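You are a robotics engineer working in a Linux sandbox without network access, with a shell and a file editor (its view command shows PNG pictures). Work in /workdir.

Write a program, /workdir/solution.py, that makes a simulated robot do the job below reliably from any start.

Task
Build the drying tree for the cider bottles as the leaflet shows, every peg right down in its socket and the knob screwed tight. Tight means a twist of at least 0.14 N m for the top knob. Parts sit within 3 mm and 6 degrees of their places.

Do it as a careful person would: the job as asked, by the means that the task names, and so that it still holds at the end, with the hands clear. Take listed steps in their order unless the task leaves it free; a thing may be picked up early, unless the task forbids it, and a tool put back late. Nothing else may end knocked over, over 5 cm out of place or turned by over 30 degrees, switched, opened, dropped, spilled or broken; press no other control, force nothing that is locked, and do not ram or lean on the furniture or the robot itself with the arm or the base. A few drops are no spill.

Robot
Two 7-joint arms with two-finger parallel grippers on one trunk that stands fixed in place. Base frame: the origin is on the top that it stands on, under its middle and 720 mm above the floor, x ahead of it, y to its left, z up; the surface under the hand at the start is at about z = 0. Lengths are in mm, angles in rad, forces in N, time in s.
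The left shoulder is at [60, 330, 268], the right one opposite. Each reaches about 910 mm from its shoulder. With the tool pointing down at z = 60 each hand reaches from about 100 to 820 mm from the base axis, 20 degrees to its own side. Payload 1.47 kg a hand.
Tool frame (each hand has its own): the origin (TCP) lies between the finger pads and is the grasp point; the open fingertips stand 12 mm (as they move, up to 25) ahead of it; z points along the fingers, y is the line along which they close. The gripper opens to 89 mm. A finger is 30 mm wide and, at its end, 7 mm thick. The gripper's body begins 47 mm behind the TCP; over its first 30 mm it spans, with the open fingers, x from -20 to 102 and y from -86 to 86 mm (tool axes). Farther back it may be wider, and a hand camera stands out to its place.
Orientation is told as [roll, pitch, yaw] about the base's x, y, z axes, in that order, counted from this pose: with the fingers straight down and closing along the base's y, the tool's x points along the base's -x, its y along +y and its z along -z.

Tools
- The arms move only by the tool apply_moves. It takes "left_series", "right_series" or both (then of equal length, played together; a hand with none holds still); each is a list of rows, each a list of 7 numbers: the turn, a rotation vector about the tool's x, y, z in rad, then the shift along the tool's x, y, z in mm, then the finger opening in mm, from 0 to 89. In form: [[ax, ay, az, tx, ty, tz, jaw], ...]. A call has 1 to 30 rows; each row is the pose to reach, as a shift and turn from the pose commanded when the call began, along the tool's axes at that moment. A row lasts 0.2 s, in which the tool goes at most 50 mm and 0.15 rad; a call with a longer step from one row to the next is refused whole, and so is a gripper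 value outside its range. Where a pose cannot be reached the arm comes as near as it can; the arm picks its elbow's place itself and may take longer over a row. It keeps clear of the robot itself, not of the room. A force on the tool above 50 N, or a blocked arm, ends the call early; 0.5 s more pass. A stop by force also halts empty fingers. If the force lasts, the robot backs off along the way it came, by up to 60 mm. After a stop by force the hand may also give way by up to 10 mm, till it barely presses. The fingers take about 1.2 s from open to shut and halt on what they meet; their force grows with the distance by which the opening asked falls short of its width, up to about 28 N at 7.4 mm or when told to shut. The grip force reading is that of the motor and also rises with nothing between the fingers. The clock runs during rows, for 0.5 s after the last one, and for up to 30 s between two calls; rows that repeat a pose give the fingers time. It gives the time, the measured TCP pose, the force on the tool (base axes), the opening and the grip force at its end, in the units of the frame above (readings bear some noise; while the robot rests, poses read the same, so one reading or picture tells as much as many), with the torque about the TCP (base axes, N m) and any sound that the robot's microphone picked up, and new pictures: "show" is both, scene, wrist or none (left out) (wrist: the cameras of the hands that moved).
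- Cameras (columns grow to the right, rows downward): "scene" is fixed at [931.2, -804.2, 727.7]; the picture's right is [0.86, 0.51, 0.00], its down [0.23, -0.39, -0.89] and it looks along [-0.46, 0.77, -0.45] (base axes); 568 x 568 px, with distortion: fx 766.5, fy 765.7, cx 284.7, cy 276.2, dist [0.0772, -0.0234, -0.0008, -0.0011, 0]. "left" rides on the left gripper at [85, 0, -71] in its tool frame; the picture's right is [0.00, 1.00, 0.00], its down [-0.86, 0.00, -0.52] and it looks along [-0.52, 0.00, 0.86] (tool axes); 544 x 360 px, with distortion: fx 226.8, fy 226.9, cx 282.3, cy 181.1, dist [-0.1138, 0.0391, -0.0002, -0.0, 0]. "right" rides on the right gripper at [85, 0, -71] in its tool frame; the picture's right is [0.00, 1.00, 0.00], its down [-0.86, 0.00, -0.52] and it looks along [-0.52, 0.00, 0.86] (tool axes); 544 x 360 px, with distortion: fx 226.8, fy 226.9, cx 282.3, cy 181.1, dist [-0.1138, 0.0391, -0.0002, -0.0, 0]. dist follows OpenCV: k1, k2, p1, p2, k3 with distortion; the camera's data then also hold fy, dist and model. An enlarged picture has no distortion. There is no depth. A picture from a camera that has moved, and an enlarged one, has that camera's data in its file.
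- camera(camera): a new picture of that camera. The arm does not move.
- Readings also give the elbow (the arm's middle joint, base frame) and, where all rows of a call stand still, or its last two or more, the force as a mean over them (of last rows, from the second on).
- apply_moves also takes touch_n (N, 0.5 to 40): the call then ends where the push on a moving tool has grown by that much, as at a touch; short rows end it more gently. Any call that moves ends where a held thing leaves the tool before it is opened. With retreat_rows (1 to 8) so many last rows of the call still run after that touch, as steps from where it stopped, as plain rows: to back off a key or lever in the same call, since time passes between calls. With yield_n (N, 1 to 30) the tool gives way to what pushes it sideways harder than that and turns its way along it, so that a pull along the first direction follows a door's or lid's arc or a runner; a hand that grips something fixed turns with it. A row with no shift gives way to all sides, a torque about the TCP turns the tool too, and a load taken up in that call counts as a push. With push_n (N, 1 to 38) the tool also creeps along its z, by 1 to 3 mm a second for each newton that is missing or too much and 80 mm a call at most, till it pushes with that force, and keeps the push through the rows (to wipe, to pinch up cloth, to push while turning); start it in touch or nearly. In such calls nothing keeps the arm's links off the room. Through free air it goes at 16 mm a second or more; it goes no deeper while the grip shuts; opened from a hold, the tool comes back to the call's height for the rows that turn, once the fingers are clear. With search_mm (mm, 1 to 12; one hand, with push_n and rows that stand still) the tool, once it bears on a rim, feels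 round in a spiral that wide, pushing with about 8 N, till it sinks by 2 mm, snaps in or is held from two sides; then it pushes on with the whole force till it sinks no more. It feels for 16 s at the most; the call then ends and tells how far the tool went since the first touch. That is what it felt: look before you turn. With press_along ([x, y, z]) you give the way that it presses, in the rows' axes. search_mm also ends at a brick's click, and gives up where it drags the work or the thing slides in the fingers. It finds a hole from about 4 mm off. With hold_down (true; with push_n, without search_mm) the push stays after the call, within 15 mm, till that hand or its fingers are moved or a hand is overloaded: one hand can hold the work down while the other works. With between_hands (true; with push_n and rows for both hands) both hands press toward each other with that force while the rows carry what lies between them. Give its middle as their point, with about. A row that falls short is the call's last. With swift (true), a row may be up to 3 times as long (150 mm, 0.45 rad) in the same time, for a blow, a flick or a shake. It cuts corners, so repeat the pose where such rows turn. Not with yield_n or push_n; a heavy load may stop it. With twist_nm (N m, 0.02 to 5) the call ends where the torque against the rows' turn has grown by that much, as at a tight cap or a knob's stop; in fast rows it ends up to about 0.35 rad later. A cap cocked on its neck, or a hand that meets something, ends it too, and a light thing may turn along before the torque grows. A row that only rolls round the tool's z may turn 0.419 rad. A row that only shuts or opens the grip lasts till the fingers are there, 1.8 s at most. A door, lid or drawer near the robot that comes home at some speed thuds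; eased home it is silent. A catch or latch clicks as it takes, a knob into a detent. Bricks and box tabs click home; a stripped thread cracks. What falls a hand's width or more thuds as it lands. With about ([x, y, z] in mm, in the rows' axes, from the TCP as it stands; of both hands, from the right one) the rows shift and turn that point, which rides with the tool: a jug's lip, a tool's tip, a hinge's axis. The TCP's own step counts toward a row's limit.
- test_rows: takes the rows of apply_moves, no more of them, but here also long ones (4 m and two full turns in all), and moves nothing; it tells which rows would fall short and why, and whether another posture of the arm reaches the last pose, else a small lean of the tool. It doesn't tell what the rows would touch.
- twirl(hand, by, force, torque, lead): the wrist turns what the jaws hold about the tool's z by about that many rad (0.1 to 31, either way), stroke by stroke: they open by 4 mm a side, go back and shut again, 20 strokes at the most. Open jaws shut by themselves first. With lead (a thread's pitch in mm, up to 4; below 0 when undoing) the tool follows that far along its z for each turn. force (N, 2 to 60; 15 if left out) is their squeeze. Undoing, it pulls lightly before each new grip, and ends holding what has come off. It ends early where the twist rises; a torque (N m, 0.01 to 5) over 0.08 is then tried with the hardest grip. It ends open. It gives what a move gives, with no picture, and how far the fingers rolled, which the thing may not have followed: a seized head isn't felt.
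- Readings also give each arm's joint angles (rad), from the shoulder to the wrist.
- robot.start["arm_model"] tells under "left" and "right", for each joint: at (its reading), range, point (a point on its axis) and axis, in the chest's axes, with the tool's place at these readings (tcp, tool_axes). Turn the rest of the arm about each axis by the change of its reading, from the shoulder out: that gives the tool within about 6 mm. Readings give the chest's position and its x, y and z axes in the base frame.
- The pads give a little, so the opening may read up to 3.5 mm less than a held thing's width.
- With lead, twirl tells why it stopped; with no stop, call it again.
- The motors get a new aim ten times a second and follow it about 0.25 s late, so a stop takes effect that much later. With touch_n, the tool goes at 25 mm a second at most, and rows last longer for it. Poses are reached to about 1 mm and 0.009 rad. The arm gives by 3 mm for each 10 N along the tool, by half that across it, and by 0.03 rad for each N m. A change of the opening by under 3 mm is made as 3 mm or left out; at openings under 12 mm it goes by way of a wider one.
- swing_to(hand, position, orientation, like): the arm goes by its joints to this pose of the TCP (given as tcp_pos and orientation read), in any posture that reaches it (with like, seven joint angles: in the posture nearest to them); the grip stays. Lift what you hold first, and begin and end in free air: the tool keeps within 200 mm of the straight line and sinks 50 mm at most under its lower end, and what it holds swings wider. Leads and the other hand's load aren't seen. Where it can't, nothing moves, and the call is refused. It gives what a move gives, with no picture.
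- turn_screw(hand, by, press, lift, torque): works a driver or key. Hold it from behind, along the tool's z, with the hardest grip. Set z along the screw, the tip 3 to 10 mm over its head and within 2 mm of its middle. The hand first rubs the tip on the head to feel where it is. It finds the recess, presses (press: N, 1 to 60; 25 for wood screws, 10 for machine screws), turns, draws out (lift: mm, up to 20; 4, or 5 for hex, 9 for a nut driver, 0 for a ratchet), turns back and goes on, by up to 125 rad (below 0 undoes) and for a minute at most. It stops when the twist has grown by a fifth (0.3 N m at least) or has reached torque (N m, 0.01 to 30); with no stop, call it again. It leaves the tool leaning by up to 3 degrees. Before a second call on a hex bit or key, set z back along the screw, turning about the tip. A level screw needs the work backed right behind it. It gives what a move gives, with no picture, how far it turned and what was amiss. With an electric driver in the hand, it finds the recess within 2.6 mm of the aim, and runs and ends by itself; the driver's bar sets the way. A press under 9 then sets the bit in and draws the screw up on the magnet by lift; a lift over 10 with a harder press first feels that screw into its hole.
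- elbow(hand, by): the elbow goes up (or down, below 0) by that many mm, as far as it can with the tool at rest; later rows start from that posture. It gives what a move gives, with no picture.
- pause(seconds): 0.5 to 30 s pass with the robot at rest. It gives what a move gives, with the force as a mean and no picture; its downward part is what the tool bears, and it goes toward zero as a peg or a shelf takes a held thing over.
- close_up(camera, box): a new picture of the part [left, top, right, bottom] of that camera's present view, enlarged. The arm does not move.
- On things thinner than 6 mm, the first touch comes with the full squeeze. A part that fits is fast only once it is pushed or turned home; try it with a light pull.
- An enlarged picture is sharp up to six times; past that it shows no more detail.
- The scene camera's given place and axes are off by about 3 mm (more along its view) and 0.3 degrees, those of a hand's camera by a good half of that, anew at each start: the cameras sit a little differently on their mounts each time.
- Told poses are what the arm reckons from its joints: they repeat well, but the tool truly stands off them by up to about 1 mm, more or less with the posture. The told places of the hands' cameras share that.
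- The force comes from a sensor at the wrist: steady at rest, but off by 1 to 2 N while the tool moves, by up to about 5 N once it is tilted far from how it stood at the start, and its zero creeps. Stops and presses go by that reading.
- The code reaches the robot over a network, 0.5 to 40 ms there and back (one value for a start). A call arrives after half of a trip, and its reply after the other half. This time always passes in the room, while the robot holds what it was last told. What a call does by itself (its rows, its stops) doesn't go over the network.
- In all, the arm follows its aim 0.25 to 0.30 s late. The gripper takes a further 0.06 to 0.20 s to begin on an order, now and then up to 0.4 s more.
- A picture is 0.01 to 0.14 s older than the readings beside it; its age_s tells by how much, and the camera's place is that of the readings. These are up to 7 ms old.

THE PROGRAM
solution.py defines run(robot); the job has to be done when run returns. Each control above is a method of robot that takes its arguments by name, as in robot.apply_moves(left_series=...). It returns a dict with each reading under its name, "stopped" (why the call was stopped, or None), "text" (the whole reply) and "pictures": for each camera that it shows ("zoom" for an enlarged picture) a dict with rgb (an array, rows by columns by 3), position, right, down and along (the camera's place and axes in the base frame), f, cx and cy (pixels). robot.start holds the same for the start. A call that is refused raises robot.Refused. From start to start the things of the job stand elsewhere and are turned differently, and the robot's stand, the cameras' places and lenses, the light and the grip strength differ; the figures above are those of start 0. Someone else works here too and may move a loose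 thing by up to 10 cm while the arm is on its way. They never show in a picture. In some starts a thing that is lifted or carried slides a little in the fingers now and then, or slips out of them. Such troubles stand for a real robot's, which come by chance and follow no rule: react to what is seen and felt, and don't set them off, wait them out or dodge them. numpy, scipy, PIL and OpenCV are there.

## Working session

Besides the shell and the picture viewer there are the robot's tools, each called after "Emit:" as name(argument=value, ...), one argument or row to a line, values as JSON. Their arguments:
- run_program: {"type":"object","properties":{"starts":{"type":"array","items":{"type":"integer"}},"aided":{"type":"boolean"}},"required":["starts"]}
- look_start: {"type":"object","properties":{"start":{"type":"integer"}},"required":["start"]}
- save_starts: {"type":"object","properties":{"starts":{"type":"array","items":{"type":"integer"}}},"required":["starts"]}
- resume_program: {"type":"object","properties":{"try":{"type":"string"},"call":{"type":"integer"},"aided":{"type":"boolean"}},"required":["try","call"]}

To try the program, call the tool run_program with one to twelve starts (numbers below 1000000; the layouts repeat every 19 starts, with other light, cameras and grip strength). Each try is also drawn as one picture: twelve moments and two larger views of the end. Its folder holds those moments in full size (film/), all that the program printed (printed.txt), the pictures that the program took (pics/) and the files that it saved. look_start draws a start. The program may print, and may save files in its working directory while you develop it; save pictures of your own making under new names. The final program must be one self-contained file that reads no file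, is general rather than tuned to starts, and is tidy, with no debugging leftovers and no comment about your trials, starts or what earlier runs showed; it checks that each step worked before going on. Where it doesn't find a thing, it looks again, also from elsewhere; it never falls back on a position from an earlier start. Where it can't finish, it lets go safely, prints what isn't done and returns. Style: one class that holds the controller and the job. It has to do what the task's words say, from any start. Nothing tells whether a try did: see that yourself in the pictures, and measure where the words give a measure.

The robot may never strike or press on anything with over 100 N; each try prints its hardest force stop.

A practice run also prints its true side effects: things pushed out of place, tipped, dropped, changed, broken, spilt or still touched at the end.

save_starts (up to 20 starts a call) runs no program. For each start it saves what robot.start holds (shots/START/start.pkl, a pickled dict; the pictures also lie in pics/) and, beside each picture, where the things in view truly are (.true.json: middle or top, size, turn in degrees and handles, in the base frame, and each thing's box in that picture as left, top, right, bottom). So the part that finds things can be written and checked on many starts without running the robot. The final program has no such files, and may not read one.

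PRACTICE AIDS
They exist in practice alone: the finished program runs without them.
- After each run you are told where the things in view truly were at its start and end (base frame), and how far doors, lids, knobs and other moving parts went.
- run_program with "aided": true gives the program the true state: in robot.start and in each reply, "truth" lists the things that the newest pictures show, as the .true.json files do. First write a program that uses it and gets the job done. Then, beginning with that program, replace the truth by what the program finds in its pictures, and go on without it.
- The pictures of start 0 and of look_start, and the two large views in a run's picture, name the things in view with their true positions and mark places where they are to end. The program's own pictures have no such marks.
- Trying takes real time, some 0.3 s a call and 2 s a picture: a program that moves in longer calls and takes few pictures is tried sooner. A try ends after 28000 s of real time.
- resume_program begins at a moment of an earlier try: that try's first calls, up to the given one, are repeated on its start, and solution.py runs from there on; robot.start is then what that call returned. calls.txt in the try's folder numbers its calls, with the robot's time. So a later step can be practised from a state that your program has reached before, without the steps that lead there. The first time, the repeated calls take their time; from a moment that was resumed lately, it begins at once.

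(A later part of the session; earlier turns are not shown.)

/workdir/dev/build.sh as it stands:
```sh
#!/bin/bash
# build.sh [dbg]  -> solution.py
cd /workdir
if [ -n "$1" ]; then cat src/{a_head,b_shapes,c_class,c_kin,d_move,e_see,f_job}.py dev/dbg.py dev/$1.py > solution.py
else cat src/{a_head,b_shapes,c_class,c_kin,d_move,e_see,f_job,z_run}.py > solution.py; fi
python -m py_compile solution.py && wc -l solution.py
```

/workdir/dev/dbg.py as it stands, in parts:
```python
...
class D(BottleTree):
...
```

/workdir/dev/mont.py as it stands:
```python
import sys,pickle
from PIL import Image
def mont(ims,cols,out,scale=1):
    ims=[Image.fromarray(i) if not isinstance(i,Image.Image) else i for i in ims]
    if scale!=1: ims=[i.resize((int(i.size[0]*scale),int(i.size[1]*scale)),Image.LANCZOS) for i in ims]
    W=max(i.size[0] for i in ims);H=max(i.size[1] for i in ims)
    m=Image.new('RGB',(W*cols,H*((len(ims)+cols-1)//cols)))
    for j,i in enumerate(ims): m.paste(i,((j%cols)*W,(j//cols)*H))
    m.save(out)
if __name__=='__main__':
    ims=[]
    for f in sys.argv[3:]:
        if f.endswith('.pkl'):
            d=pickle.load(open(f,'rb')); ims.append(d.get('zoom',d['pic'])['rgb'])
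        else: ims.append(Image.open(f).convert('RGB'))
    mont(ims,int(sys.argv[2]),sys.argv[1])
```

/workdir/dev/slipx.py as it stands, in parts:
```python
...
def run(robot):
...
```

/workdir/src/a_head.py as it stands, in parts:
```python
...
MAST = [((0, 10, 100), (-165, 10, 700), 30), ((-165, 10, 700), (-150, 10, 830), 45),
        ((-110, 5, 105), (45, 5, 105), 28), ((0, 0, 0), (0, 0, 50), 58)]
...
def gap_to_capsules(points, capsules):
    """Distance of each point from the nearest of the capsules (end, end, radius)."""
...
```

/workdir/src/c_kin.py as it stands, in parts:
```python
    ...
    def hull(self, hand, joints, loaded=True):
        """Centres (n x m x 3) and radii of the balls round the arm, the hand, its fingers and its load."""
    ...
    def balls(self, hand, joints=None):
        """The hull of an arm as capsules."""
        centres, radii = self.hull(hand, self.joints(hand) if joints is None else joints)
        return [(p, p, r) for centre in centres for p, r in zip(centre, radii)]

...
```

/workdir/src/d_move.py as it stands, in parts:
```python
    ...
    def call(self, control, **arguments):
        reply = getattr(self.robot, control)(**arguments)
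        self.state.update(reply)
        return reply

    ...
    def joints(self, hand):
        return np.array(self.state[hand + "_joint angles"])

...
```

Emit:
run_program(
  starts=[24,25,26,27,28,29,30,31,33,34,35,36],
  aided=true,
)

```text
start 24: the program ran to its end; ended at 355 s after 248 calls; force stops 0; side effects: none; picture: runs/023_start24/film.png
truly, at the start (base frame, mm): drip dish middle [416.0, 66.0, 35.0], turned -126.0 degrees; red tier middle [329.0, -200.0, 68.0], turned 38.0 degrees; green tier middle [639.0, 185.0, 63.0], turned 175.0 degrees; bottle peg middle [158.0, -134.0, 66.0], turned 57.0 degrees; bottle peg middle [186.0, -90.0, 66.0], turned 57.0 degrees; bottle peg middle [215.0, -47.0, 66.0], turned 57.0 degrees; bottle peg middle [114.0, -105.0, 66.0], turned 57.0 degrees; bottle peg middle [143.0, -62.0, 66.0], turned 57.0 degrees; bottle peg middle [171.0, -18.0, 66.0], turned 57.0 degrees; bottle peg middle [520.0, 319.0, 66.0], turned 26.0 degrees; bottle peg middle [567.0, 341.0, 66.0], turned 26.0 degrees; bottle peg middle [614.0, 364.0, 66.0], turned 26.0 degrees; bottle peg middle [497.0, 365.0, 66.0], turned 26.0 degrees; bottle peg middle [544.0, 388.0, 66.0], turned 26.0 degrees; bottle peg middle [591.0, 411.0, 66.0], turned 26.0 degrees; top knob middle [767.0, 287.0, 18.0], turned -37.0 degrees
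truly, at the end (base frame, mm): drip dish middle [416.0, 66.0, 35.0], turned -126.0 degrees; red tier middle [329.0, -200.0, 68.0], turned 33.0 degrees; green tier middle [640.0, 185.0, 63.0], turned 176.0 degrees; bottle peg middle [157.0, -133.0, 66.0], turned 57.0 degrees; bottle peg middle [186.0, -90.0, 66.0], turned 57.0 degrees; bottle peg middle [215.0, -47.0, 66.0], turned 57.0 degrees; bottle peg middle [114.0, -106.0, 66.0], turned 57.0 degrees; bottle peg middle [142.0, -62.0, 66.0], turned 43.0 degrees; bottle peg middle [171.0, -18.0, 66.0], turned 57.0 degrees; bottle peg middle [520.0, 318.0, 66.0], turned 26.0 degrees; bottle peg middle [567.0, 341.0, 66.0], turned 26.0 degrees; bottle peg middle [614.0, 364.0, 66.0], turned 26.0 degrees; bottle peg middle [497.0, 365.0, 66.0], turned 26.0 degrees; bottle peg middle [543.0, 388.0, 66.0], turned 26.0 degrees; bottle peg middle [590.0, 411.0, 66.0], turned 26.0 degrees; top knob middle [767.0, 287.0, 18.0], turned -37.0 degrees
trips 11 calls 248 t 355.0

start 25: the program ran to its end; ended at 348 s after 246 calls; force stops 0; side effects: none; picture: runs/023_start25/film.png
truly, at the start (base frame, mm): drip dish middle [392.0, 116.0, 35.0], turned 52.0 degrees; red tier middle [260.0, -221.0, 68.0], turned 60.0 degrees; green tier middle [676.0, 153.0, 63.0], turned -140.0 degrees; bottle peg middle [156.0, -88.0, 66.0], turned 27.0 degrees; bottle peg middle [202.0, -64.0, 66.0], turned 27.0 degrees; bottle peg middle [248.0, -40.0, 66.0], turned 27.0 degrees; bottle peg middle [132.0, -42.0, 66.0], turned 27.0 degrees; bottle peg middle [178.0, -18.0, 66.0], turned 27.0 degrees; bottle peg middle [224.0, 6.0, 66.0], turned 27.0 degrees; bottle peg middle [557.0, 295.0, 66.0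], turned 26.0 degrees; bottle peg middle [603.0, 318.0, 66.0], turned 26.0 degrees; bottle peg middle [650.0, 341.0, 66.0], turned 26.0 degrees; bottle peg middle [534.0, 342.0, 66.0], turned 26.0 degrees; bottle peg middle [580.0, 365.0, 66.0], turned 26.0 degrees; bottle peg middle [627.0, 388.0, 66.0], turned 26.0 degrees; top knob middle [727.0, 275.0, 18.0], turned 93.0 degrees
truly, at the end (base frame, mm): drip dish middle [392.0, 116.0, 35.0], turned 52.0 degrees; red tier middle [261.0, -221.0, 68.0], turned 60.0 degrees; green tier middle [676.0, 154.0, 63.0], turned -140.0 degrees; bottle peg middle [156.0, -88.0, 66.0], turned 27.0 degrees; bottle peg middle [202.0, -64.0, 66.0], turned 27.0 degrees; bottle peg middle [247.0, -40.0, 66.0], turned 27.0 degrees; bottle peg middle [131.0, -41.0, 66.0], turned 27.0 degrees; bottle peg middle [178.0, -18.0, 66.0], turned 28.0 degrees; bottle peg middle [224.0, 6.0, 66.0], turned 27.0 degrees; bottle peg middle [557.0, 296.0, 66.0], turned 26.0 degrees; bottle peg middle [603.0, 318.0, 66.0], turned 26.0 degrees; bottle peg middle [650.0, 342.0, 66.0], turned 26.0 degrees; bottle peg middle [533.0, 343.0, 66.0], turned 26.0 degrees; bottle peg middle [580.0, 365.0, 66.0], turned 16.0 degrees; bottle peg middle [627.0, 388.0, 66.0], turned 26.0 degrees; top knob middle [727.0, 275.0, 18.0], turned 94.0 degrees
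trips 11 calls 246 t 348.1

start 26: the program ran to its end; ended at 374 s after 258 calls; force stops 0; side effects: none; picture: runs/023_start26/film.png
truly, at the start (base frame, mm): drip dish middle [394.0, 165.0, 35.0], turned 42.0 degrees; red tier middle [364.0, -141.0, 68.0], turned 46.0 degrees; green tier middle [695.0, 181.0, 63.0], turned 146.0 degrees; bottle peg middle [193.0, -82.0, 66.0], turned 25.0 degrees; bottle peg middle [240.0, -60.0, 66.0], turned 25.0 degrees; bottle peg middle [287.0, -38.0, 66.0], turned 25.0 degrees; bottle peg middle [171.0, -35.0, 66.0], turned 25.0 degrees; bottle peg middle [218.0, -13.0, 66.0], turned 25.0 degrees; bottle peg middle [265.0, 9.0, 66.0], turned 25.0 degrees; bottle peg middle [604.0, 307.0, 66.0], turned 54.0 degrees; bottle peg middle [634.0, 349.0, 66.0], turned 54.0 degrees; bottle peg middle [665.0, 391.0, 66.0], turned 54.0 degrees; bottle peg middle [562.0, 338.0, 66.0], turned 54.0 degrees; bottle peg middle [592.0, 380.0, 66.0], turned 54.0 degrees; bottle peg middle [623.0, 422.0, 66.0], turned 54.0 degrees; top knob middle [763.0, 349.0, 18.0], turned 39.0 degrees
truly, at the end (base frame, mm): drip dish middle [394.0, 165.0, 35.0], turned 42.0 degrees; red tier middle [364.0, -141.0, 68.0], turned 46.0 degrees; green tier middle [695.0, 182.0, 63.0], turned 146.0 degrees; bottle peg middle [194.0, -82.0, 66.0], turned 25.0 degrees; bottle peg middle [240.0, -60.0, 66.0], turned 25.0 degrees; bottle peg middle [287.0, -38.0, 66.0], turned 25.0 degrees; bottle peg middle [171.0, -36.0, 66.0], turned 25.0 degrees; bottle peg middle [218.0, -14.0, 66.0], turned 25.0 degrees; bottle peg middle [265.0, 9.0, 66.0], turned 25.0 degrees; bottle peg middle [604.0, 308.0, 66.0], turned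 54.0 degrees; bottle peg middle [634.0, 349.0, 66.0], turned 54.0 degrees; bottle peg middle [665.0, 391.0, 66.0], turned 54.0 degrees; bottle peg middle [561.0, 337.0, 66.0], turned 54.0 degrees; bottle peg middle [593.0, 380.0, 66.0], turned 54.0 degrees; bottle peg middle [623.0, 422.0, 66.0], turned 54.0 degrees; top knob middle [764.0, 349.0, 18.0], turned 39.0 degrees
trips 11 calls 258 t 373.5

start 27: the program ran to its end; ended at 356 s after 251 calls; force stops 0; side effects: none; picture: runs/023_start27/film.png
truly, at the start (base frame, mm): drip dish middle [347.0, 105.0, 35.0], turned -56.0 degrees; red tier middle [305.0, -174.0, 68.0], turned -19.0 degrees; green tier middle [609.0, 175.0, 63.0], turned -43.0 degrees; bottle peg middle [120.0, -142.0, 66.0], turned 29.0 degrees; bottle peg middle [165.0, -117.0, 66.0], turned 29.0 degrees; bottle peg middle [210.0, -92.0, 66.0], turned 29.0 degrees; bottle peg middle [94.0, -97.0, 66.0], turned 29.0 degrees; bottle peg middle [140.0, -71.0, 66.0], turned 29.0 degrees; bottle peg middle [185.0, -46.0, 66.0], turned 29.0 degrees; bottle peg middle [536.0, 273.0, 66.0], turned 77.0 degrees; bottle peg middle [548.0, 323.0, 66.0], turned 77.0 degrees; bottle peg middle [560.0, 374.0, 66.0], turned 77.0 degrees; bottle peg middle [486.0, 285.0, 66.0], turned 77.0 degrees; bottle peg middle [498.0, 335.0, 66.0], turned 77.0 degrees; bottle peg middle [510.0, 386.0, 66.0], turned 77.0 degrees; top knob middle [758.0, 248.0, 18.0], turned 62.0 degrees
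truly, at the end (base frame, mm): drip dish middle [347.0, 105.0, 35.0], turned -56.0 degrees; red tier middle [304.0, -175.0, 68.0], turned -18.0 degrees; green tier middle [609.0, 174.0, 63.0], turned -43.0 degrees; bottle peg middle [120.0, -143.0, 66.0], turned 40.0 degrees; bottle peg middle [165.0, -117.0, 66.0], turned 29.0 degrees; bottle peg middle [211.0, -92.0, 66.0], turned 29.0 degrees; bottle peg middle [94.0, -97.0, 66.0], turned 37.0 degrees; bottle peg middle [139.0, -72.0, 66.0], turned 29.0 degrees; bottle peg middle [185.0, -46.0, 66.0], turned 29.0 degrees; bottle peg middle [537.0, 273.0, 66.0], turned 77.0 degrees; bottle peg middle [548.0, 323.0, 66.0], turned 77.0 degrees; bottle peg middle [561.0, 374.0, 66.0], turned 76.0 degrees; bottle peg middle [486.0, 285.0, 66.0], turned 77.0 degrees; bottle peg middle [497.0, 335.0, 66.0], turned 77.0 degrees; bottle peg middle [510.0, 386.0, 66.0], turned 77.0 degrees; top knob middle [759.0, 248.0, 18.0], turned 62.0 degrees
18 slid red there base [  0.82  -0.91 -22.8 ] tool [ 1.02  0.41 22.8 ] dtilt -0
154 slid knob there base [-0.78  0.72 -5.3 ] tool [-1.06 -0.02  5.3 ] dtilt -0
trips 11 calls 251 t 356.3

start 28: the program ran to its end; ended at 26 s after 21 calls; force stops 0; side effects: none; picture: runs/023_start28/film.png
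truly, at the start (base frame, mm): drip dish middle [357.0, 84.0, 35.0], turned 61.0 degrees; red tier middle [268.0, -221.0, 68.0], turned 164.0 degrees; green tier middle [645.0, 145.0, 63.0], turned 43.0 degrees; bottle peg middle [140.0, -163.0, 66.0], turned 35.0 degrees; bottle peg middle [183.0, -133.0, 66.0], turned 35.0 degrees; bottle peg middle [225.0, -103.0, 66.0], turned 35.0 degrees; bottle peg middle [110.0, -120.0, 66.0], turned 35.0 degrees; bottle peg middle [153.0, -90.0, 66.0], turned 35.0 degrees; bottle peg middle [195.0, -60.0, 66.0], turned 35.0 degrees; bottle peg middle [569.0, 275.0, 66.0], turned 36.0 degrees; bottle peg middle [611.0, 305.0, 66.0], turned 36.0 degrees; bottle peg middle [653.0, 336.0, 66.0], turned 36.0 degrees; bottle peg middle [538.0, 317.0, 66.0], turned 36.0 degrees; bottle peg middle [580.0, 347.0, 66.0], turned 36.0 degrees; bottle peg middle [622.0, 378.0, 66.0], turned 36.0 degrees; top knob middle [774.0, 284.0, 18.0], turned 28.0 degrees
truly, at the end (base frame, mm): drip dish middle [357.0, 84.0, 35.0], turned 61.0 degrees; red tier middle [362.0, -90.0, 36.0], turned 134.0 degrees; green tier middle [645.0, 145.0, 63.0], turned 43.0 degrees; bottle peg middle [140.0, -163.0, 66.0], turned 35.0 degrees; bottle peg middle [183.0, -133.0, 66.0], turned 35.0 degrees; bottle peg middle [225.0, -103.0, 66.0], turned 35.0 degrees; bottle peg middle [110.0, -120.0, 66.0], turned 35.0 degrees; bottle peg middle [153.0, -90.0, 66.0], turned 35.0 degrees; bottle peg middle [195.0, -60.0, 66.0], turned 35.0 degrees; bottle peg middle [569.0, 275.0, 66.0], turned 36.0 degrees; bottle peg middle [611.0, 305.0, 66.0], turned 36.0 degrees; bottle peg middle [653.0, 336.0, 66.0], turned 36.0 degrees; bottle peg middle [538.0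, 317.0, 66.0], turned 36.0 degrees; bottle peg middle [580.0, 347.0, 66.0], turned 36.0 degrees; bottle peg middle [622.0, 378.0, 66.0], turned 36.0 degrees; top knob middle [774.0, 284.0, 18.0], turned 28.0 degrees
HALT the red slipped out of the left hand at call 17
trips 0 calls 21 t 25.6

start 29: the program ran to its end; ended at 363 s after 251 calls; force stops 0; side effects: none; picture: runs/023_start29/film.png
truly, at the start (base frame, mm): drip dish middle [426.0, 75.0, 35.0], turned -129.0 degrees; red tier middle [316.0, -134.0, 68.0], turned 65.0 degrees; green tier middle [696.0, 185.0, 63.0], turned 71.0 degrees; bottle peg middle [142.0, -79.0, 66.0], turned 35.0 degrees; bottle peg middle [185.0, -49.0, 66.0], turned 35.0 degrees; bottle peg middle [228.0, -20.0, 66.0], turned 35.0 degrees; bottle peg middle [113.0, -37.0, 66.0], turned 35.0 degrees; bottle peg middle [155.0, -7.0, 66.0], turned 35.0 degrees; bottle peg middle [198.0, 23.0, 66.0], turned 35.0 degrees; bottle peg middle [602.0, 280.0, 66.0], turned 54.0 degrees; bottle peg middle [632.0, 322.0, 66.0], turned 54.0 degrees; bottle peg middle [663.0, 364.0, 66.0], turned 54.0 degrees; bottle peg middle [560.0, 310.0, 66.0], turned 54.0 degrees; bottle peg middle [590.0, 353.0, 66.0], turned 54.0 degrees; bottle peg middle [621.0, 395.0, 66.0], turned 54.0 degrees; top knob middle [800.0, 264.0, 18.0], turned 17.0 degrees
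truly, at the end (base frame, mm): drip dish middle [426.0, 75.0, 35.0], turned -129.0 degrees; red tier middle [317.0, -134.0, 68.0], turned 65.0 degrees; green tier middle [696.0, 185.0, 63.0], turned 71.0 degrees; bottle peg middle [143.0, -79.0, 66.0], turned 35.0 degrees; bottle peg middle [185.0, -49.0, 66.0], turned 35.0 degrees; bottle peg middle [228.0, -19.0, 66.0], turned 35.0 degrees; bottle peg middle [113.0, -36.0, 66.0], turned 35.0 degrees; bottle peg middle [156.0, -7.0, 66.0], turned 35.0 degrees; bottle peg middle [198.0, 23.0, 66.0], turned 35.0 degrees; bottle peg middle [601.0, 280.0, 66.0], turned 54.0 degrees; bottle peg middle [632.0, 322.0, 66.0], turned 54.0 degrees; bottle peg middle [663.0, 364.0, 66.0], turned 54.0 degrees; bottle peg middle [559.0, 311.0, 66.0], turned 54.0 degrees; bottle peg middle [590.0, 352.0, 66.0], turned 54.0 degrees; bottle peg middle [621.0, 395.0, 66.0], turned 54.0 degrees; top knob middle [801.0, 265.0, 18.0], turned 17.0 degrees
trips 11 calls 251 t 362.7

start 30: the program ran to its end; ended at 231 s after 158 calls; force stops 0; side effects: none; picture: runs/023_start30/film.png
truly, at the start (base frame, mm): drip dish middle [394.0, 135.0, 35.0], turned 39.0 degrees; red tier middle [297.0, -168.0, 68.0], turned 93.0 degrees; green tier middle [637.0, 200.0, 63.0], turned -145.0 degrees; bottle peg middle [177.0, -120.0, 66.0], turned 57.0 degrees; bottle peg middle [205.0, -76.0, 66.0], turned 57.0 degrees; bottle peg middle [233.0, -32.0, 66.0], turned 57.0 degrees; bottle peg middle [133.0, -92.0, 66.0], turned 57.0 degrees; bottle peg middle [162.0, -48.0, 66.0], turned 57.0 degrees; bottle peg middle [190.0, -4.0, 66.0], turned 57.0 degrees; bottle peg middle [491.0, 359.0, 66.0],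 turned 25.0 degrees; bottle peg middle [538.0, 381.0, 66.0], turned 25.0 degrees; bottle peg middle [585.0, 403.0, 66.0], turned 25.0 degrees; bottle peg middle [469.0, 406.0, 66.0], turned 25.0 degrees; bottle peg middle [516.0, 428.0, 66.0], turned 25.0 degrees; bottle peg middle [563.0, 450.0, 66.0], turned 25.0 degrees; top knob middle [715.0, 343.0, 18.0], turned 41.0 degrees
truly, at the end (base frame, mm): drip dish middle [394.0, 135.0, 35.0], turned 39.0 degrees; red tier middle [297.0, -169.0, 68.0], turned 93.0 degrees; green tier middle [563.0, 178.0, 43.0], turned -58.0 degrees; bottle peg middle [176.0, -120.0, 66.0], turned 71.0 degrees; bottle peg middle [205.0, -76.0, 66.0], turned 57.0 degrees; bottle peg middle [233.0, -32.0, 66.0], turned 57.0 degrees; bottle peg middle [133.0, -92.0, 66.0], turned 57.0 degrees; bottle peg middle [161.0, -48.0, 66.0], turned 73.0 degrees; bottle peg middle [190.0, -4.0, 66.0], turned 57.0 degrees; bottle peg middle [491.0, 359.0, 66.0], turned 25.0 degrees; bottle peg middle [538.0, 381.0, 66.0], turned 25.0 degrees; bottle peg middle [585.0, 403.0, 66.0], turned 25.0 degrees; bottle peg middle [469.0, 406.0, 66.0], turned 25.0 degrees; bottle peg middle [516.0, 428.0, 66.0], turned 34.0 degrees; bottle peg middle [563.0, 450.0, 66.0], turned 25.0 degrees; top knob middle [553.0, 252.0, 18.0], turned 53.0 degrees
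HALT the knob slipped out of the left hand at call 154
trips 6 calls 158 t 231.1

start 31: the program ran to its end; ended at 366 s after 258 calls; force stops 0; side effects: none; picture: runs/023_start31/film.png
truly, at the start (base frame, mm): drip dish middle [369.0, 67.0, 35.0], turned -34.0 degrees; red tier middle [197.0, -245.0, 68.0], turned 117.0 degrees; green tier middle [639.0, 185.0, 63.0], turned -102.0 degrees; bottle peg middle [152.0, -141.0, 66.0], turned 50.0 degrees; bottle peg middle [185.0, -101.0, 66.0], turned 50.0 degrees; bottle peg middle [219.0, -62.0, 66.0], turned 50.0 degrees; bottle peg middle [112.0, -108.0, 66.0], turned 50.0 degrees; bottle peg middle [145.0, -68.0, 66.0], turned 50.0 degrees; bottle peg middle [179.0, -28.0, 66.0], turned 50.0 degrees; bottle peg middle [440.0, 276.0, 66.0], turned 23.0 degrees; bottle peg middle [488.0, 296.0, 66.0], turned 23.0 degrees; bottle peg middle [536.0, 317.0, 66.0], turned 23.0 degrees; bottle peg middle [420.0, 324.0, 66.0], turned 23.0 degrees; bottle peg middle [468.0, 344.0, 66.0], turned 23.0 degrees; bottle peg middle [516.0, 365.0, 66.0], turned 23.0 degrees; top knob middle [734.0, 329.0, 18.0], turned -87.0 degrees
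truly, at the end (base frame, mm): drip dish middle [369.0, 67.0, 35.0], turned -34.0 degrees; red tier middle [197.0, -245.0, 68.0], turned 117.0 degrees; green tier middle [639.0, 185.0, 63.0], turned -102.0 degrees; bottle peg middle [152.0, -141.0, 66.0], turned 50.0 degrees; bottle peg middle [185.0, -102.0, 66.0], turned 50.0 degrees; bottle peg middle [218.0, -61.0, 66.0], turned 50.0 degrees; bottle peg middle [113.0, -108.0, 66.0], turned 50.0 degrees; bottle peg middle [146.0, -68.0, 66.0], turned 50.0 degrees; bottle peg middle [179.0, -28.0, 66.0], turned 50.0 degrees; bottle peg middle [440.0, 276.0, 66.0], turned 23.0 degrees; bottle peg middle [488.0, 297.0, 66.0], turned 23.0 degrees; bottle peg middle [536.0, 317.0, 66.0], turned 23.0 degrees; bottle peg middle [420.0, 324.0, 66.0], turned 23.0 degrees; bottle peg middle [468.0, 345.0, 66.0], turned 23.0 degrees; bottle peg middle [516.0, 365.0, 66.0], turned 23.0 degrees; top knob middle [735.0, 330.0, 18.0], turned -87.0 degrees
trips 11 calls 258 t 365.6

start 33: the program ran to its end; ended at 399 s after 268 calls; force stops 0; side effects: none; picture: runs/023_start33/film.png
truly, at the start (base frame, mm): drip dish middle [412.0, 155.0, 35.0], turned 137.0 degrees; red tier middle [219.0, -128.0, 68.0], turned -12.0 degrees; green tier middle [617.0, 311.0, 63.0], turned 34.0 degrees; bottle peg middle [109.0, 33.0, 66.0], turned 40.0 degrees; bottle peg middle [149.0, 66.0, 66.0], turned 40.0 degrees; bottle peg middle [189.0, 99.0, 66.0], turned 40.0 degrees; bottle peg middle [76.0, 73.0, 66.0], turned 40.0 degrees; bottle peg middle [116.0, 106.0, 66.0], turned 40.0 degrees; bottle peg middle [156.0, 139.0, 66.0], turned 40.0 degrees; bottle peg middle [491.0, 413.0, 66.0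], turned 49.0 degrees; bottle peg middle [525.0, 452.0, 66.0], turned 49.0 degrees; bottle peg middle [558.0, 492.0, 66.0], turned 49.0 degrees; bottle peg middle [451.0, 447.0, 66.0], turned 49.0 degrees; bottle peg middle [485.0, 486.0, 66.0], turned 49.0 degrees; bottle peg middle [519.0, 526.0, 66.0], turned 49.0 degrees; top knob middle [810.0, 327.0, 18.0], turned 153.0 degrees
truly, at the end (base frame, mm): drip dish middle [412.0, 155.0, 35.0], turned 137.0 degrees; red tier middle [220.0, -128.0, 68.0], turned -12.0 degrees; green tier middle [617.0, 311.0, 63.0], turned 33.0 degrees; bottle peg middle [109.0, 33.0, 66.0], turned 40.0 degrees; bottle peg middle [149.0, 66.0, 66.0], turned 40.0 degrees; bottle peg middle [189.0, 99.0, 66.0], turned 40.0 degrees; bottle peg middle [76.0, 73.0, 66.0], turned 40.0 degrees; bottle peg middle [116.0, 106.0, 66.0], turned 40.0 degrees; bottle peg middle [156.0, 139.0, 66.0], turned 40.0 degrees; bottle peg middle [491.0, 414.0, 66.0], turned 49.0 degrees; bottle peg middle [525.0, 452.0, 66.0], turned 49.0 degrees; bottle peg middle [558.0, 492.0, 66.0], turned 49.0 degrees; bottle peg middle [452.0, 447.0, 66.0], turned 49.0 degrees; bottle peg middle [485.0, 487.0, 66.0], turned 50.0 degrees; bottle peg middle [519.0, 526.0, 66.0], turned 49.0 degrees; top knob middle [810.0, 328.0, 18.0], turned 153.0 degrees
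trips 11 calls 268 t 398.7

start 34: the program ran to its end; ended at 354 s after 253 calls; force stops 0; side effects: none; picture: runs/023_start34/film.png
truly, at the start (base frame, mm): drip dish middle [392.0, 140.0, 35.0], turned 47.0 degrees; red tier middle [342.0, -131.0, 68.0], turned 119.0 degrees; green tier middle [689.0, 159.0, 63.0], turned 146.0 degrees; bottle peg middle [210.0, -107.0, 66.0], turned 68.0 degrees; bottle peg middle [230.0, -59.0, 66.0], turned 68.0 degrees; bottle peg middle [249.0, -11.0, 66.0], turned 68.0 degrees; bottle peg middle [162.0, -87.0, 66.0], turned 68.0 degrees; bottle peg middle [181.0, -39.0, 66.0], turned 68.0 degrees; bottle peg middle [201.0, 9.0, 66.0], turned 68.0 degrees; bottle peg middle [615.0, 269.0, 66.0], turned 35.0 degrees; bottle peg middle [658.0, 299.0, 66.0], turned 35.0 degrees; bottle peg middle [701.0, 329.0, 66.0], turned 35.0 degrees; bottle peg middle [585.0, 312.0, 66.0], turned 35.0 degrees; bottle peg middle [628.0, 342.0, 66.0], turned 35.0 degrees; bottle peg middle [671.0, 371.0, 66.0], turned 35.0 degrees; top knob middle [782.0, 210.0, 18.0], turned 59.0 degrees
truly, at the end (base frame, mm): drip dish middle [392.0, 140.0, 35.0], turned 47.0 degrees; red tier middle [341.0, -132.0, 68.0], turned 119.0 degrees; green tier middle [688.0, 158.0, 63.0], turned 146.0 degrees; bottle peg middle [210.0, -107.0, 66.0], turned 68.0 degrees; bottle peg middle [230.0, -59.0, 66.0], turned 68.0 degrees; bottle peg middle [249.0, -11.0, 66.0], turned 68.0 degrees; bottle peg middle [162.0, -87.0, 66.0], turned 68.0 degrees; bottle peg middle [181.0, -39.0, 66.0], turned 67.0 degrees; bottle peg middle [201.0, 9.0, 66.0], turned 68.0 degrees; bottle peg middle [615.0, 268.0, 66.0],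 turned 14.0 degrees; bottle peg middle [657.0, 299.0, 66.0], turned 35.0 degrees; bottle peg middle [699.0, 328.0, 66.0], turned 35.0 degrees; bottle peg middle [585.0, 311.0, 66.0], turned 24.0 degrees; bottle peg middle [628.0, 341.0, 66.0], turned 35.0 degrees; bottle peg middle [670.0, 371.0, 66.0], turned 35.0 degrees; top knob middle [782.0, 210.0, 18.0], turned 59.0 degrees
154 slid knob there base [-0.67 -0.44 -3.6 ] tool [0.42 0.39 3.65] dtilt 3
trips 11 calls 253 t 353.6

start 35: the program ran to its end; ended at 364 s after 250 calls; force stops 0; side effects: none; picture: runs/023_start35/film.png
truly, at the start (base frame, mm): drip dish middle [386.0, 56.0, 35.0], turned 61.0 degrees; red tier middle [190.0, -202.0, 68.0], turned -10.0 degrees; green tier middle [615.0, 214.0, 63.0], turned -55.0 degrees; bottle peg middle [128.0, -109.0, 66.0], turned 47.0 degrees; bottle peg middle [163.0, -71.0, 66.0], turned 47.0 degrees; bottle peg middle [199.0, -33.0, 66.0], turned 47.0 degrees; bottle peg middle [90.0, -73.0, 66.0], turned 47.0 degrees; bottle peg middle [125.0, -35.0, 66.0], turned 47.0 degrees; bottle peg middle [161.0, 3.0, 66.0], turned 47.0 degrees; bottle peg middle [522.0, 327.0, 66.0], turned 67.0 degrees; bottle peg middle [543.0, 375.0, 66.0], turned 67.0 degrees; bottle peg middle [563.0, 423.0, 66.0], turned 67.0 degrees; bottle peg middle [474.0, 348.0, 66.0], turned 67.0 degrees; bottle peg middle [495.0, 395.0, 66.0], turned 67.0 degrees; bottle peg middle [516.0, 443.0, 66.0], turned 67.0 degrees; top knob middle [738.0, 246.0, 18.0], turned 36.0 degrees
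truly, at the end (base frame, mm): drip dish middle [386.0, 56.0, 35.0], turned 61.0 degrees; red tier middle [191.0, -202.0, 68.0], turned -10.0 degrees; green tier middle [616.0, 215.0, 63.0], turned -55.0 degrees; bottle peg middle [129.0, -108.0, 66.0], turned 33.0 degrees; bottle peg middle [164.0, -70.0, 66.0], turned 47.0 degrees; bottle peg middle [200.0, -32.0, 66.0], turned 47.0 degrees; bottle peg middle [90.0, -72.0, 66.0], turned 69.0 degrees; bottle peg middle [126.0, -34.0, 66.0], turned 63.0 degrees; bottle peg middle [161.0, 3.0, 66.0], turned 47.0 degrees; bottle peg middle [522.0, 328.0, 66.0], turned 67.0 degrees; bottle peg middle [543.0, 375.0, 66.0], turned 67.0 degrees; bottle peg middle [563.0, 423.0, 66.0], turned 55.0 degrees; bottle peg middle [474.0, 348.0, 66.0], turned 67.0 degrees; bottle peg middle [495.0, 396.0, 66.0], turned 58.0 degrees; bottle peg middle [515.0, 444.0, 66.0], turned 67.0 degrees; top knob middle [739.0, 245.0, 18.0], turned 36.0 degrees
trips 11 calls 250 t 364.1

start 36: the program ran to its end; ended at 361 s after 251 calls; force stops 0; side effects: none; picture: runs/023_start36/film.png
truly, at the start (base frame, mm): drip dish middle [376.0, 44.0, 35.0], turned 124.0 degrees; red tier middle [277.0, -251.0, 68.0], turned -43.0 degrees; green tier middle [684.0, 135.0, 63.0], turned -117.0 degrees; bottle peg middle [141.0, -193.0, 66.0], turned 30.0 degrees; bottle peg middle [186.0, -166.0, 66.0], turned 30.0 degrees; bottle peg middle [231.0, -140.0, 66.0], turned 30.0 degrees; bottle peg middle [115.0, -148.0, 66.0], turned 30.0 degrees; bottle peg middle [160.0, -121.0, 66.0], turned 30.0 degrees; bottle peg middle [205.0, -95.0, 66.0], turned 30.0 degrees; bottle peg middle [548.0, 240.0, 66.0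], turned 58.0 degrees; bottle peg middle [575.0, 284.0, 66.0], turned 58.0 degrees; bottle peg middle [602.0, 328.0, 66.0], turned 58.0 degrees; bottle peg middle [503.0, 267.0, 66.0], turned 58.0 degrees; bottle peg middle [531.0, 311.0, 66.0], turned 58.0 degrees; bottle peg middle [558.0, 355.0, 66.0], turned 58.0 degrees; top knob middle [718.0, 266.0, 18.0], turned 53.0 degrees
truly, at the end (base frame, mm): drip dish middle [376.0, 44.0, 35.0], turned 124.0 degrees; red tier middle [278.0, -251.0, 68.0], turned -43.0 degrees; green tier middle [684.0, 135.0, 63.0], turned -117.0 degrees; bottle peg middle [141.0, -193.0, 66.0], turned 31.0 degrees; bottle peg middle [186.0, -166.0, 66.0], turned 30.0 degrees; bottle peg middle [231.0, -140.0, 66.0], turned 30.0 degrees; bottle peg middle [116.0, -148.0, 66.0], turned 30.0 degrees; bottle peg middle [160.0, -121.0, 66.0], turned 30.0 degrees; bottle peg middle [205.0, -95.0, 66.0], turned 30.0 degrees; bottle peg middle [547.0, 240.0, 66.0], turned 58.0 degrees; bottle peg middle [575.0, 284.0, 66.0], turned 58.0 degrees; bottle peg middle [603.0, 328.0, 66.0], turned 58.0 degrees; bottle peg middle [504.0, 267.0, 66.0], turned 58.0 degrees; bottle peg middle [531.0, 311.0, 66.0], turned 58.0 degrees; bottle peg middle [558.0, 356.0, 66.0], turned 58.0 degrees; top knob middle [719.0, 267.0, 18.0], turned 53.0 degrees
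trips 11 calls 251 t 361.1
```

```bash
cd /workdir
tail -12 runs/023_start28/log.txt | cut -c1-330; echo; tail -32 runs/023_start30/log.txt | cut -c1-260; ls runs/023_start28/pics | tail -4; ls runs/023_start30/pics | tail -4
```

```text
  15 20.9 apply l  [267.8, -220.7, 134.8] [0.004, 0.002, 2.339] F [0.0, 0.0, -1.7] w 42.0 27.4 
  16 22.4 apply l  [267.6, -221.0, 241.2] [0.006, 0.003, 2.339] F [0.0, -0.2, -0.2] w 38.8 1.0 ['heard: thud']
  17 23.0 swing l  [267.9, -221.3, 240.4] [0.006, 0.003, 2.339] F [0.0, -0.1, -0.2] w 5.6 1.7 ['stopped (left hand): the held thing left the tool']
17 SLIP the red slipped out of the left hand right_joint angles: [0.122, -0.552, -0.599, 1.878, -0.304, 1.726, 0.332]
right_elbow: [-52.2, -374.1, 540.0]
chest position: [0.1, 0.0, 268.0]
chest axes: [[1.0, 0.0, 0.0], [0.0, 1.0, 0.0], [0.0, 0.0, 1.0]]
stopped (left hand): the held thing left the tool; the commanded pose is now the measured one
  18 25.6 pause r {'seconds': 2} [300.4, -570.6, 419.7] [0.0, 0.002, 2.358] F [-0.1, -0.2, 0.3] w 88.8 0.1 
  truth scene [('drip dish', [357.0, 84.0, 35.0], 61.0, 0), ('red tier', [362.0, -90.0, 36.0], 134.0, 110), ('green tier', [645.0, 145.0, 63.0], 43.0, 0), ('bottle peg', [140.0, -163.0, 66.0], 35.0, 0), ('bottle peg', [183.0, -133.0, 66.0], 35.0, 0), ('bottle peg', [225.0, -103.0, 66.0], 35.0, 0), ('bottle peg', [110.0, -120.0, 
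  truth left [('drip dish', [357.0, 84.0, 35.0], 61.0, 0), ('red tier', [362.0, -90.0, 36.0], 134.0, 110), ('green tier', [645.0, 145.0, 63.0], 43.0, 0), ('bottle peg', [140.0, -163.0, 66.0], 35.0, 0), ('bottle peg', [183.0, -133.0, 66.0], 35.0, 0), ('bottle peg', [225.0, -103.0, 66.0], 35.0, 0), ('bottle peg', [110.0, -120.0, 6
  truth right [('drip dish', [357.0, 84.0, 35.0], 61.0, 0), ('red tier', [362.0, -90.0, 36.0], 134.0, 110), ('green tier', [645.0, 145.0, 63.0], 43.0, 0), ('bottle peg', [140.0, -163.0, 66.0], 35.0, 0), ('bottle peg', [183.0, -133.0, 66.0], 35.0, 0), ('bottle peg', [225.0, -103.0, 66.0], 35.0, 0), ('bottle peg', [110.0, -120.0, 

  136 201.8 apply l  [637.3, 199.3, 100.1] [0.004, 0.001, 2.705] F [0.3, -0.2, 0.1] w 88.4 0.1 
  137 203.9 apply l  [637.8, 200.0, 184.1] [0.004, 0.001, 2.705] F [0.3, 0.2, 0.2] w 88.4 0.1 
  138 206.3 apply l  [637.9, 200.0, 184.3] [0.004, 0.001, 2.705] F [0.2, 0.1, 0.3] w 70.4 0.0 
  139 208.1 swing l  [708.5, 265.3, 261.3] [-0.12, 0.096, 2.024] F [-0.1, 0.0, -0.2] w 70.4 0.1 
  140 210.0 swing l  [699.6, 380.1, 120.6] [0.11, 0.131, 2.08] F [-0.2, -0.4, 0.1] w 70.4 0.1 
  141 211.2 swing l  [715.3, 343.3, 123.3] [0.0, 0.002, 1.499] F [0.1, 0.2, 0.2] w 70.4 0.0 
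  travel left cost 0.1 posture off 0.01
142 t=211.2 fetch left knob 0.0
  143 212.2 apply l  [715.2, 343.0, 123.5] [-0.002, 0.002, 1.501] F [0.0, 0.1, 0.3] w 70.4 0.0 
  144 213.1 swing l  [715.2, 343.0, 123.5] [0.0, 0.002, 1.501] F [-0.1, 0.2, 0.4] w 70.4 0.1 
  travel left cost 0.1 posture off 0.01
  145 214.1 apply l  [715.2, 343.0, 123.5] [0.0, 0.002, 1.501] F [0.0, 0.1, 0.3] w 70.4 0.1 
  146 215.3 apply l  [714.5, 343.3, 82.4] [0.0, -0.007, 1.501] F [-0.2, -0.1, 0.1] w 70.4 0.0 
  147 216.2 apply l  [714.7, 342.9, 78.3] [-0.002, 0.003, 1.501] F [0.0, 0.2, 0.4] w 70.4 0.0 
  148 218.8 apply l {'touch_n': 6} [714.9, 343.1, 38.0] [-0.002, 0.002, 1.501] F [-0.1, -0.5, -0.1] w 70.4 0.0 
  149 220.6 apply l  [715.0, 343.1, 38.2] [-0.002, 0.002, 1.501] F [-0.1, -0.5, 0.2] w 36.4 28.1 
  150 222.2 apply l  [715.5, 342.9, 72.7] [0.005, 0.004, 1.501] F [-0.1, 0.2, 0.1] w 36.4 28.1 
  151 224.6 apply l  [714.9, 342.8, 176.9] [0.003, 0.004, 1.501] F [-0.1, -0.1, -0.4] w 36.4 28.2 
  152 226.8 swing l  [393.8, 134.8, 178.0] [0.002, 0.005, 1.986] F [0.3, -0.2, -0.3] w 36.4 27.5 
  travel left cost 0.0 posture off 0.05
  SLID? knob there [0.21 0.38 0.2 ] -0.2864777058168792
  154 228.6 swing l  [620.8, 232.0, 198.9] [0.012, -0.011, 1.693] F [0.3, 5.6, -2.1] w 0.0 15.4 ['heard: thud', 'stopped (left hand): the held thing left the tool']
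154 SLIP the knob slipped out of the left hand 0.415, -0.023, 1.894, -0.01, 1.66, 0.007]
right_elbow: [8.0, -283.0, 557.2]
chest position: [0.2, 0.0, 268.1]
chest axes: [[1.0, 0.0002, -0.0002], [-0.0002, 1.0, -0.0003], [0.0002, 0.0003, 1.0]]
heard: thud
stopped (left hand): the held thing left the tool; the commanded pose is now the measured one
  155 231.1 pause r {'seconds': 2} [300.1, -571.3, 419.3] [0.002, 0.003, 2.359] F [-0.3, 0.2, -0.8] w 88.7 0.0 
  truth scene [('drip dish', [394.0, 135.0, 35.0], 39.0, 0), ('red tier', [297.0, -169.0, 68.0], 93.0, 0), ('green tier', [563.0, 178.0, 43.0], -58.0, 102), ('bottle peg', [176.0, -120.0, 66.0], 71.0, 0), ('bottle peg', [205.0, -76.0, 66.0], 57.0, 0), ('bottle
  truth left [('drip dish', [394.0, 135.0, 35.0], 39.0, 0), ('red tier', [297.0, -169.0, 68.0], 93.0, 0), ('green tier', [563.0, 178.0, 43.0], -58.0, 102), ('bottle peg', [176.0, -120.0, 66.0], 71.0, 0), ('bottle peg', [205.0, -76.0, 66.0], 57.0, 0), ('bottle 
  truth right [('drip dish', [394.0, 135.0, 35.0], 39.0, 0), ('red tier', [297.0, -169.0, 68.0], 93.0, 0), ('green tier', [563.0, 178.0, 43.0], -58.0, 102), ('bottle peg', [176.0, -120.0, 66.0], 71.0, 0), ('bottle peg', [205.0, -76.0, 66.0], 57.0, 0), ('bottle
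024_left.json
024_left.png
025_right.json
025_right.png
187_left.json
187_left.png
188_right.json
188_right.png
```

```bash
cd /workdir; grep -n "leant\|blocked" runs/022_start19/log.txt | cut -c1-230; cat > dev/x5.py <<'E'
def run(robot):
    j = D(robot)
    print(j.joints('left'), j.state['left_elbow'], j.joints('right'), j.state['right_elbow'])
    j.call('camera', camera='scene')
    c, r = j.hull('left', j.joints('left')); print(np.c_[c[0], r][6:16].round(0).tolist())
    print(np.round(gap_to_capsules(c[0], MAST) - r)[:21], np.round(gap_to_capsules(c[0], j.balls('right')) - r)[:21])
E
dev/build.sh x5
```

```text
442:  306 644.9 swing l  [352.7, 289.1, 510.7] [-1.119, -0.358, 1.733] F [-0.7, 0.2, -0.4] w 12.0 26.6 ['the left upper arm leant on something, up to 8 N']
443:  307 646.3 swing l  [279.6, 190.0, 610.8] [-1.342, 0.07, 1.297] F [-0.8, 0.4, 0.4] w 12.0 26.9 ['the left upper arm leant on something, up to 58 N', 'hardest press of base, trunk or arm so far: 57 N', 'stops so far: 1', 'stop
444:307 FAIL in bring: the left arm was stopped (stopped (left hand): the arm was blocked (upper arm on something outside); the commanded pose is now the measured one)
445:307 FAIL in put_peg: the left arm was stopped (stopped (left hand): the arm was blocked (upper arm on something outside); the commanded pose is now the measured one)
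450:  308 648.5 swing l  [254.9, 100.3, 321.2] [-0.337, -0.52, 1.88] F [0.0, -0.1, -0.3] w 12.0 27.1 ['the left upper arm leant on something, up to 48 N', 'hardest press of base, trunk or arm so far: 57 N', 'stops so far: 1']
499:  339 697.9 apply l {'touch_n': 16} [207.8, 192.4, 272.1] [-0.543, -0.281, 1.422] F [-1.3, -1.0, 1.5] w 12.0 26.6 ['the left upper arm leant on something, up to 13 N', 'hardest press of base, trunk or arm so far: 57 N', 'stops
502:  340 699.3 apply l  [207.3, 193.0, 270.8] [-0.536, -0.288, 1.421] F [0.0, 0.1, -0.1] w 35.6 0.0 ['the left upper arm leant on something, up to 12 N', 'hardest press of base, trunk or arm so far: 57 N', 'stops so far: 1']
503:  341 700.6 apply l  [161.2, 178.4, 341.4] [-0.536, -0.288, 1.421] F [0.0, -0.5, -0.2] w 35.6 0.0 ['the left upper arm leant on something, up to 10 N', 'hardest press of base, trunk or arm so far: 57 N', 'stops so far: 1']
507:  343 705.1 swing l  [138.1, 236.1, 424.1] [-0.611, 0.169, 1.792] F [0.2, 0.7, 0.5] w 35.6 0.0 ['the left upper arm leant on something, up to 64 N', 'hardest press of base, trunk or arm so far: 61 N', 'stops so far: 2', 'stopp
508:343 FAIL in fetch: the left arm was stopped (stopped (left hand): the arm was blocked (upper arm on something outside); the commanded pose is now the measured one)
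509:343 FAIL in put_peg: the left arm was stopped (stopped (left hand): the arm was blocked (upper arm on something outside); the commanded pose is now the measured one)
514:  344 708.1 apply l  [136.6, 233.9, 422.7] [-0.614, 0.157, 1.789] F [-0.1, 0.1, 0.3] w 35.6 0.0 ['the left upper arm leant on something, up to 56 N', 'hardest press of base, trunk or arm so far: 61 N', 'stops so far: 2']
515:  345 709.1 swing l  [136.3, 233.6, 423.3] [-0.606, 0.163, 1.794] F [0.2, -0.1, 0.4] w 35.6 0.1 ['the left upper arm leant on something, up to 55 N', 'hardest press of base, trunk or arm so far: 61 N', 'stops so far: 3', 'stop
516:345 FAIL in fetch: the left arm was stopped (stopped (left hand): the arm was blocked (upper arm on something outside); the commanded pose is now the measured one)
517:345 FAIL in put_peg: the left arm was stopped (stopped (left hand): the arm was blocked (upper arm on something outside); the commanded pose is now the measured one)
522:  346 711.6 apply l  [136.4, 233.3, 423.0] [-0.606, 0.161, 1.794] F [0.1, -0.3, 0.4] w 35.6 0.1 ['the left upper arm leant on something, up to 19 N', 'hardest press of base, trunk or arm so far: 61 N', 'stops so far: 3']
523:  347 713.7 swing l  [226.9, 176.6, 442.7] [-0.604, -0.007, 2.325] F [-0.2, -0.6, -0.2] w 35.6 0.0 ['the left upper arm leant on something, up to 18 N', 'hardest press of base, trunk or arm so far: 61 N', 'stops so far: 3']
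1342 solution.py
```

Emit:
resume_program(
  try="022_start19",
  call=307,
  aided=true,
)

```text
start 19: the program ran to its end; ended at 649 s after 3 calls; force stops 0; side effects: tree peg12 is still touched; picture: runs/024_start19/film.png
truly, at the start (base frame, mm): drip dish middle [292.0, 221.0, 35.0], turned 170.0 degrees; red tier middle [390.0, -150.0, 68.0], turned 82.0 degrees; green tier middle [291.0, 669.0, 63.0], turned -170.0 degrees; bottle peg middle [239.0, -95.0, 66.0], turned 77.0 degrees; bottle peg middle [251.0, -45.0, 66.0], turned 77.0 degrees; bottle peg middle [263.0, 6.0, 66.0], turned 77.0 degrees; bottle peg middle [188.0, -83.0, 66.0], turned 77.0 degrees; bottle peg middle [200.0, -33.0, 66.0], turned 77.0 degrees; bottle peg middle [212.0, 18.0, 66.0], turned 77.0 degrees; bottle peg middle [313.0, 405.0, 66.0], turned 87.0 degrees; bottle peg middle [316.0, 457.0, 66.0], turned 87.0 degrees; bottle peg middle [318.0, 509.0, 66.0], turned 87.0 degrees; bottle peg middle [261.0, 408.0, 66.0], turned 87.0 degrees; bottle peg middle [264.0, 460.0, 66.0], turned 87.0 degrees; bottle peg middle [267.0, 512.0, 66.0], turned 87.0 degrees; top knob middle [440.0, 601.0, 18.0], turned 54.0 degrees
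truly, at the end (base frame, mm): drip dish middle [292.0, 221.0, 35.0], turned 170.0 degrees; red tier middle [292.0, 221.0, 118.0], turned 107.0 degrees; green tier middle [292.0, 221.0, 228.0], turned 74.0 degrees; bottle peg middle [239.0, -95.0, 66.0], turned 77.0 degrees; bottle peg middle [355.0, 207.0, 121.0], turned 77.0 degrees; bottle peg middle [312.0, 159.0, 121.0], turned 72.0 degrees; bottle peg middle [188.0, -83.0, 66.0], turned 77.0 degrees; bottle peg middle [200.0, -33.0, 66.0], turned 77.0 degrees; bottle peg middle [335.0, 268.0, 121.0], turned 163.0 degrees; bottle peg middle [249.0, 173.0, 121.0], turned -44.0 degrees; bottle peg middle [316.0, 457.0, 66.0], turned 87.0 degrees; bottle peg middle [248.0, 268.0, 236.0], turned 68.0 degrees; bottle peg middle [229.0, 235.0, 121.0], turned -157.0 degrees; bottle peg middle [273.0, 282.0, 121.0], turned 143.0 degrees; bottle peg middle [264.0, 124.0, 285.0], turned -17.0 degrees; top knob middle [292.0, 221.0, 298.0], turned 44.0 degrees
[ 1.13 -0.25  0.06  2.07 -0.38  1.8  -0.17] [47.8, 349.1, 564.7] [-0.75 -0.41 -0.03  1.89 -0.01  1.67  0.01] [8.9, -284.1, 557.8]
[[6.0, 304.0, 268.0, 52.0], [-3.0, 324.0, 353.0, 52.0], [44.0, 363.0, 410.0, 54.0], [37.0, 380.0, 481.0, 54.0], [29.0, 396.0, 551.0, 54.0], [-3.0, 328.0, 564.0, 52.0], [48.0, 349.0, 565.0, 52.0], [99.0, 370.0, 565.0, 52.0], [54.0, 331.0, 640.0, 50.0], [78.0, 274.0, 624.0, 50.0]]
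[228. 228. 232. 245. 252. 256. 217. 239. 291. 310. 329. 258. 297. 339. 296. 259. 231. 212. 205. 186. 244.] [560. 552. 536. 519. 505. 496. 472. 488. 520. 523. 535. 471. 490. 513. 480. 421. 365. 310. 259. 180. 218.]
```

```bash
cd /workdir; ls runs/024_start19/pics | tail -5; python dev/mont.py tmp/m.png 3 $(ls runs/024_start19/pics/*_scene.png | tail -1) $(ls runs/024_start19/pics/*_left.png | tail -1) $(ls runs/024_start19/pics/*_right.png | tail -1)
```

```text
355_left.png
356_right.json
356_right.png
357_scene.json
357_scene.png
```

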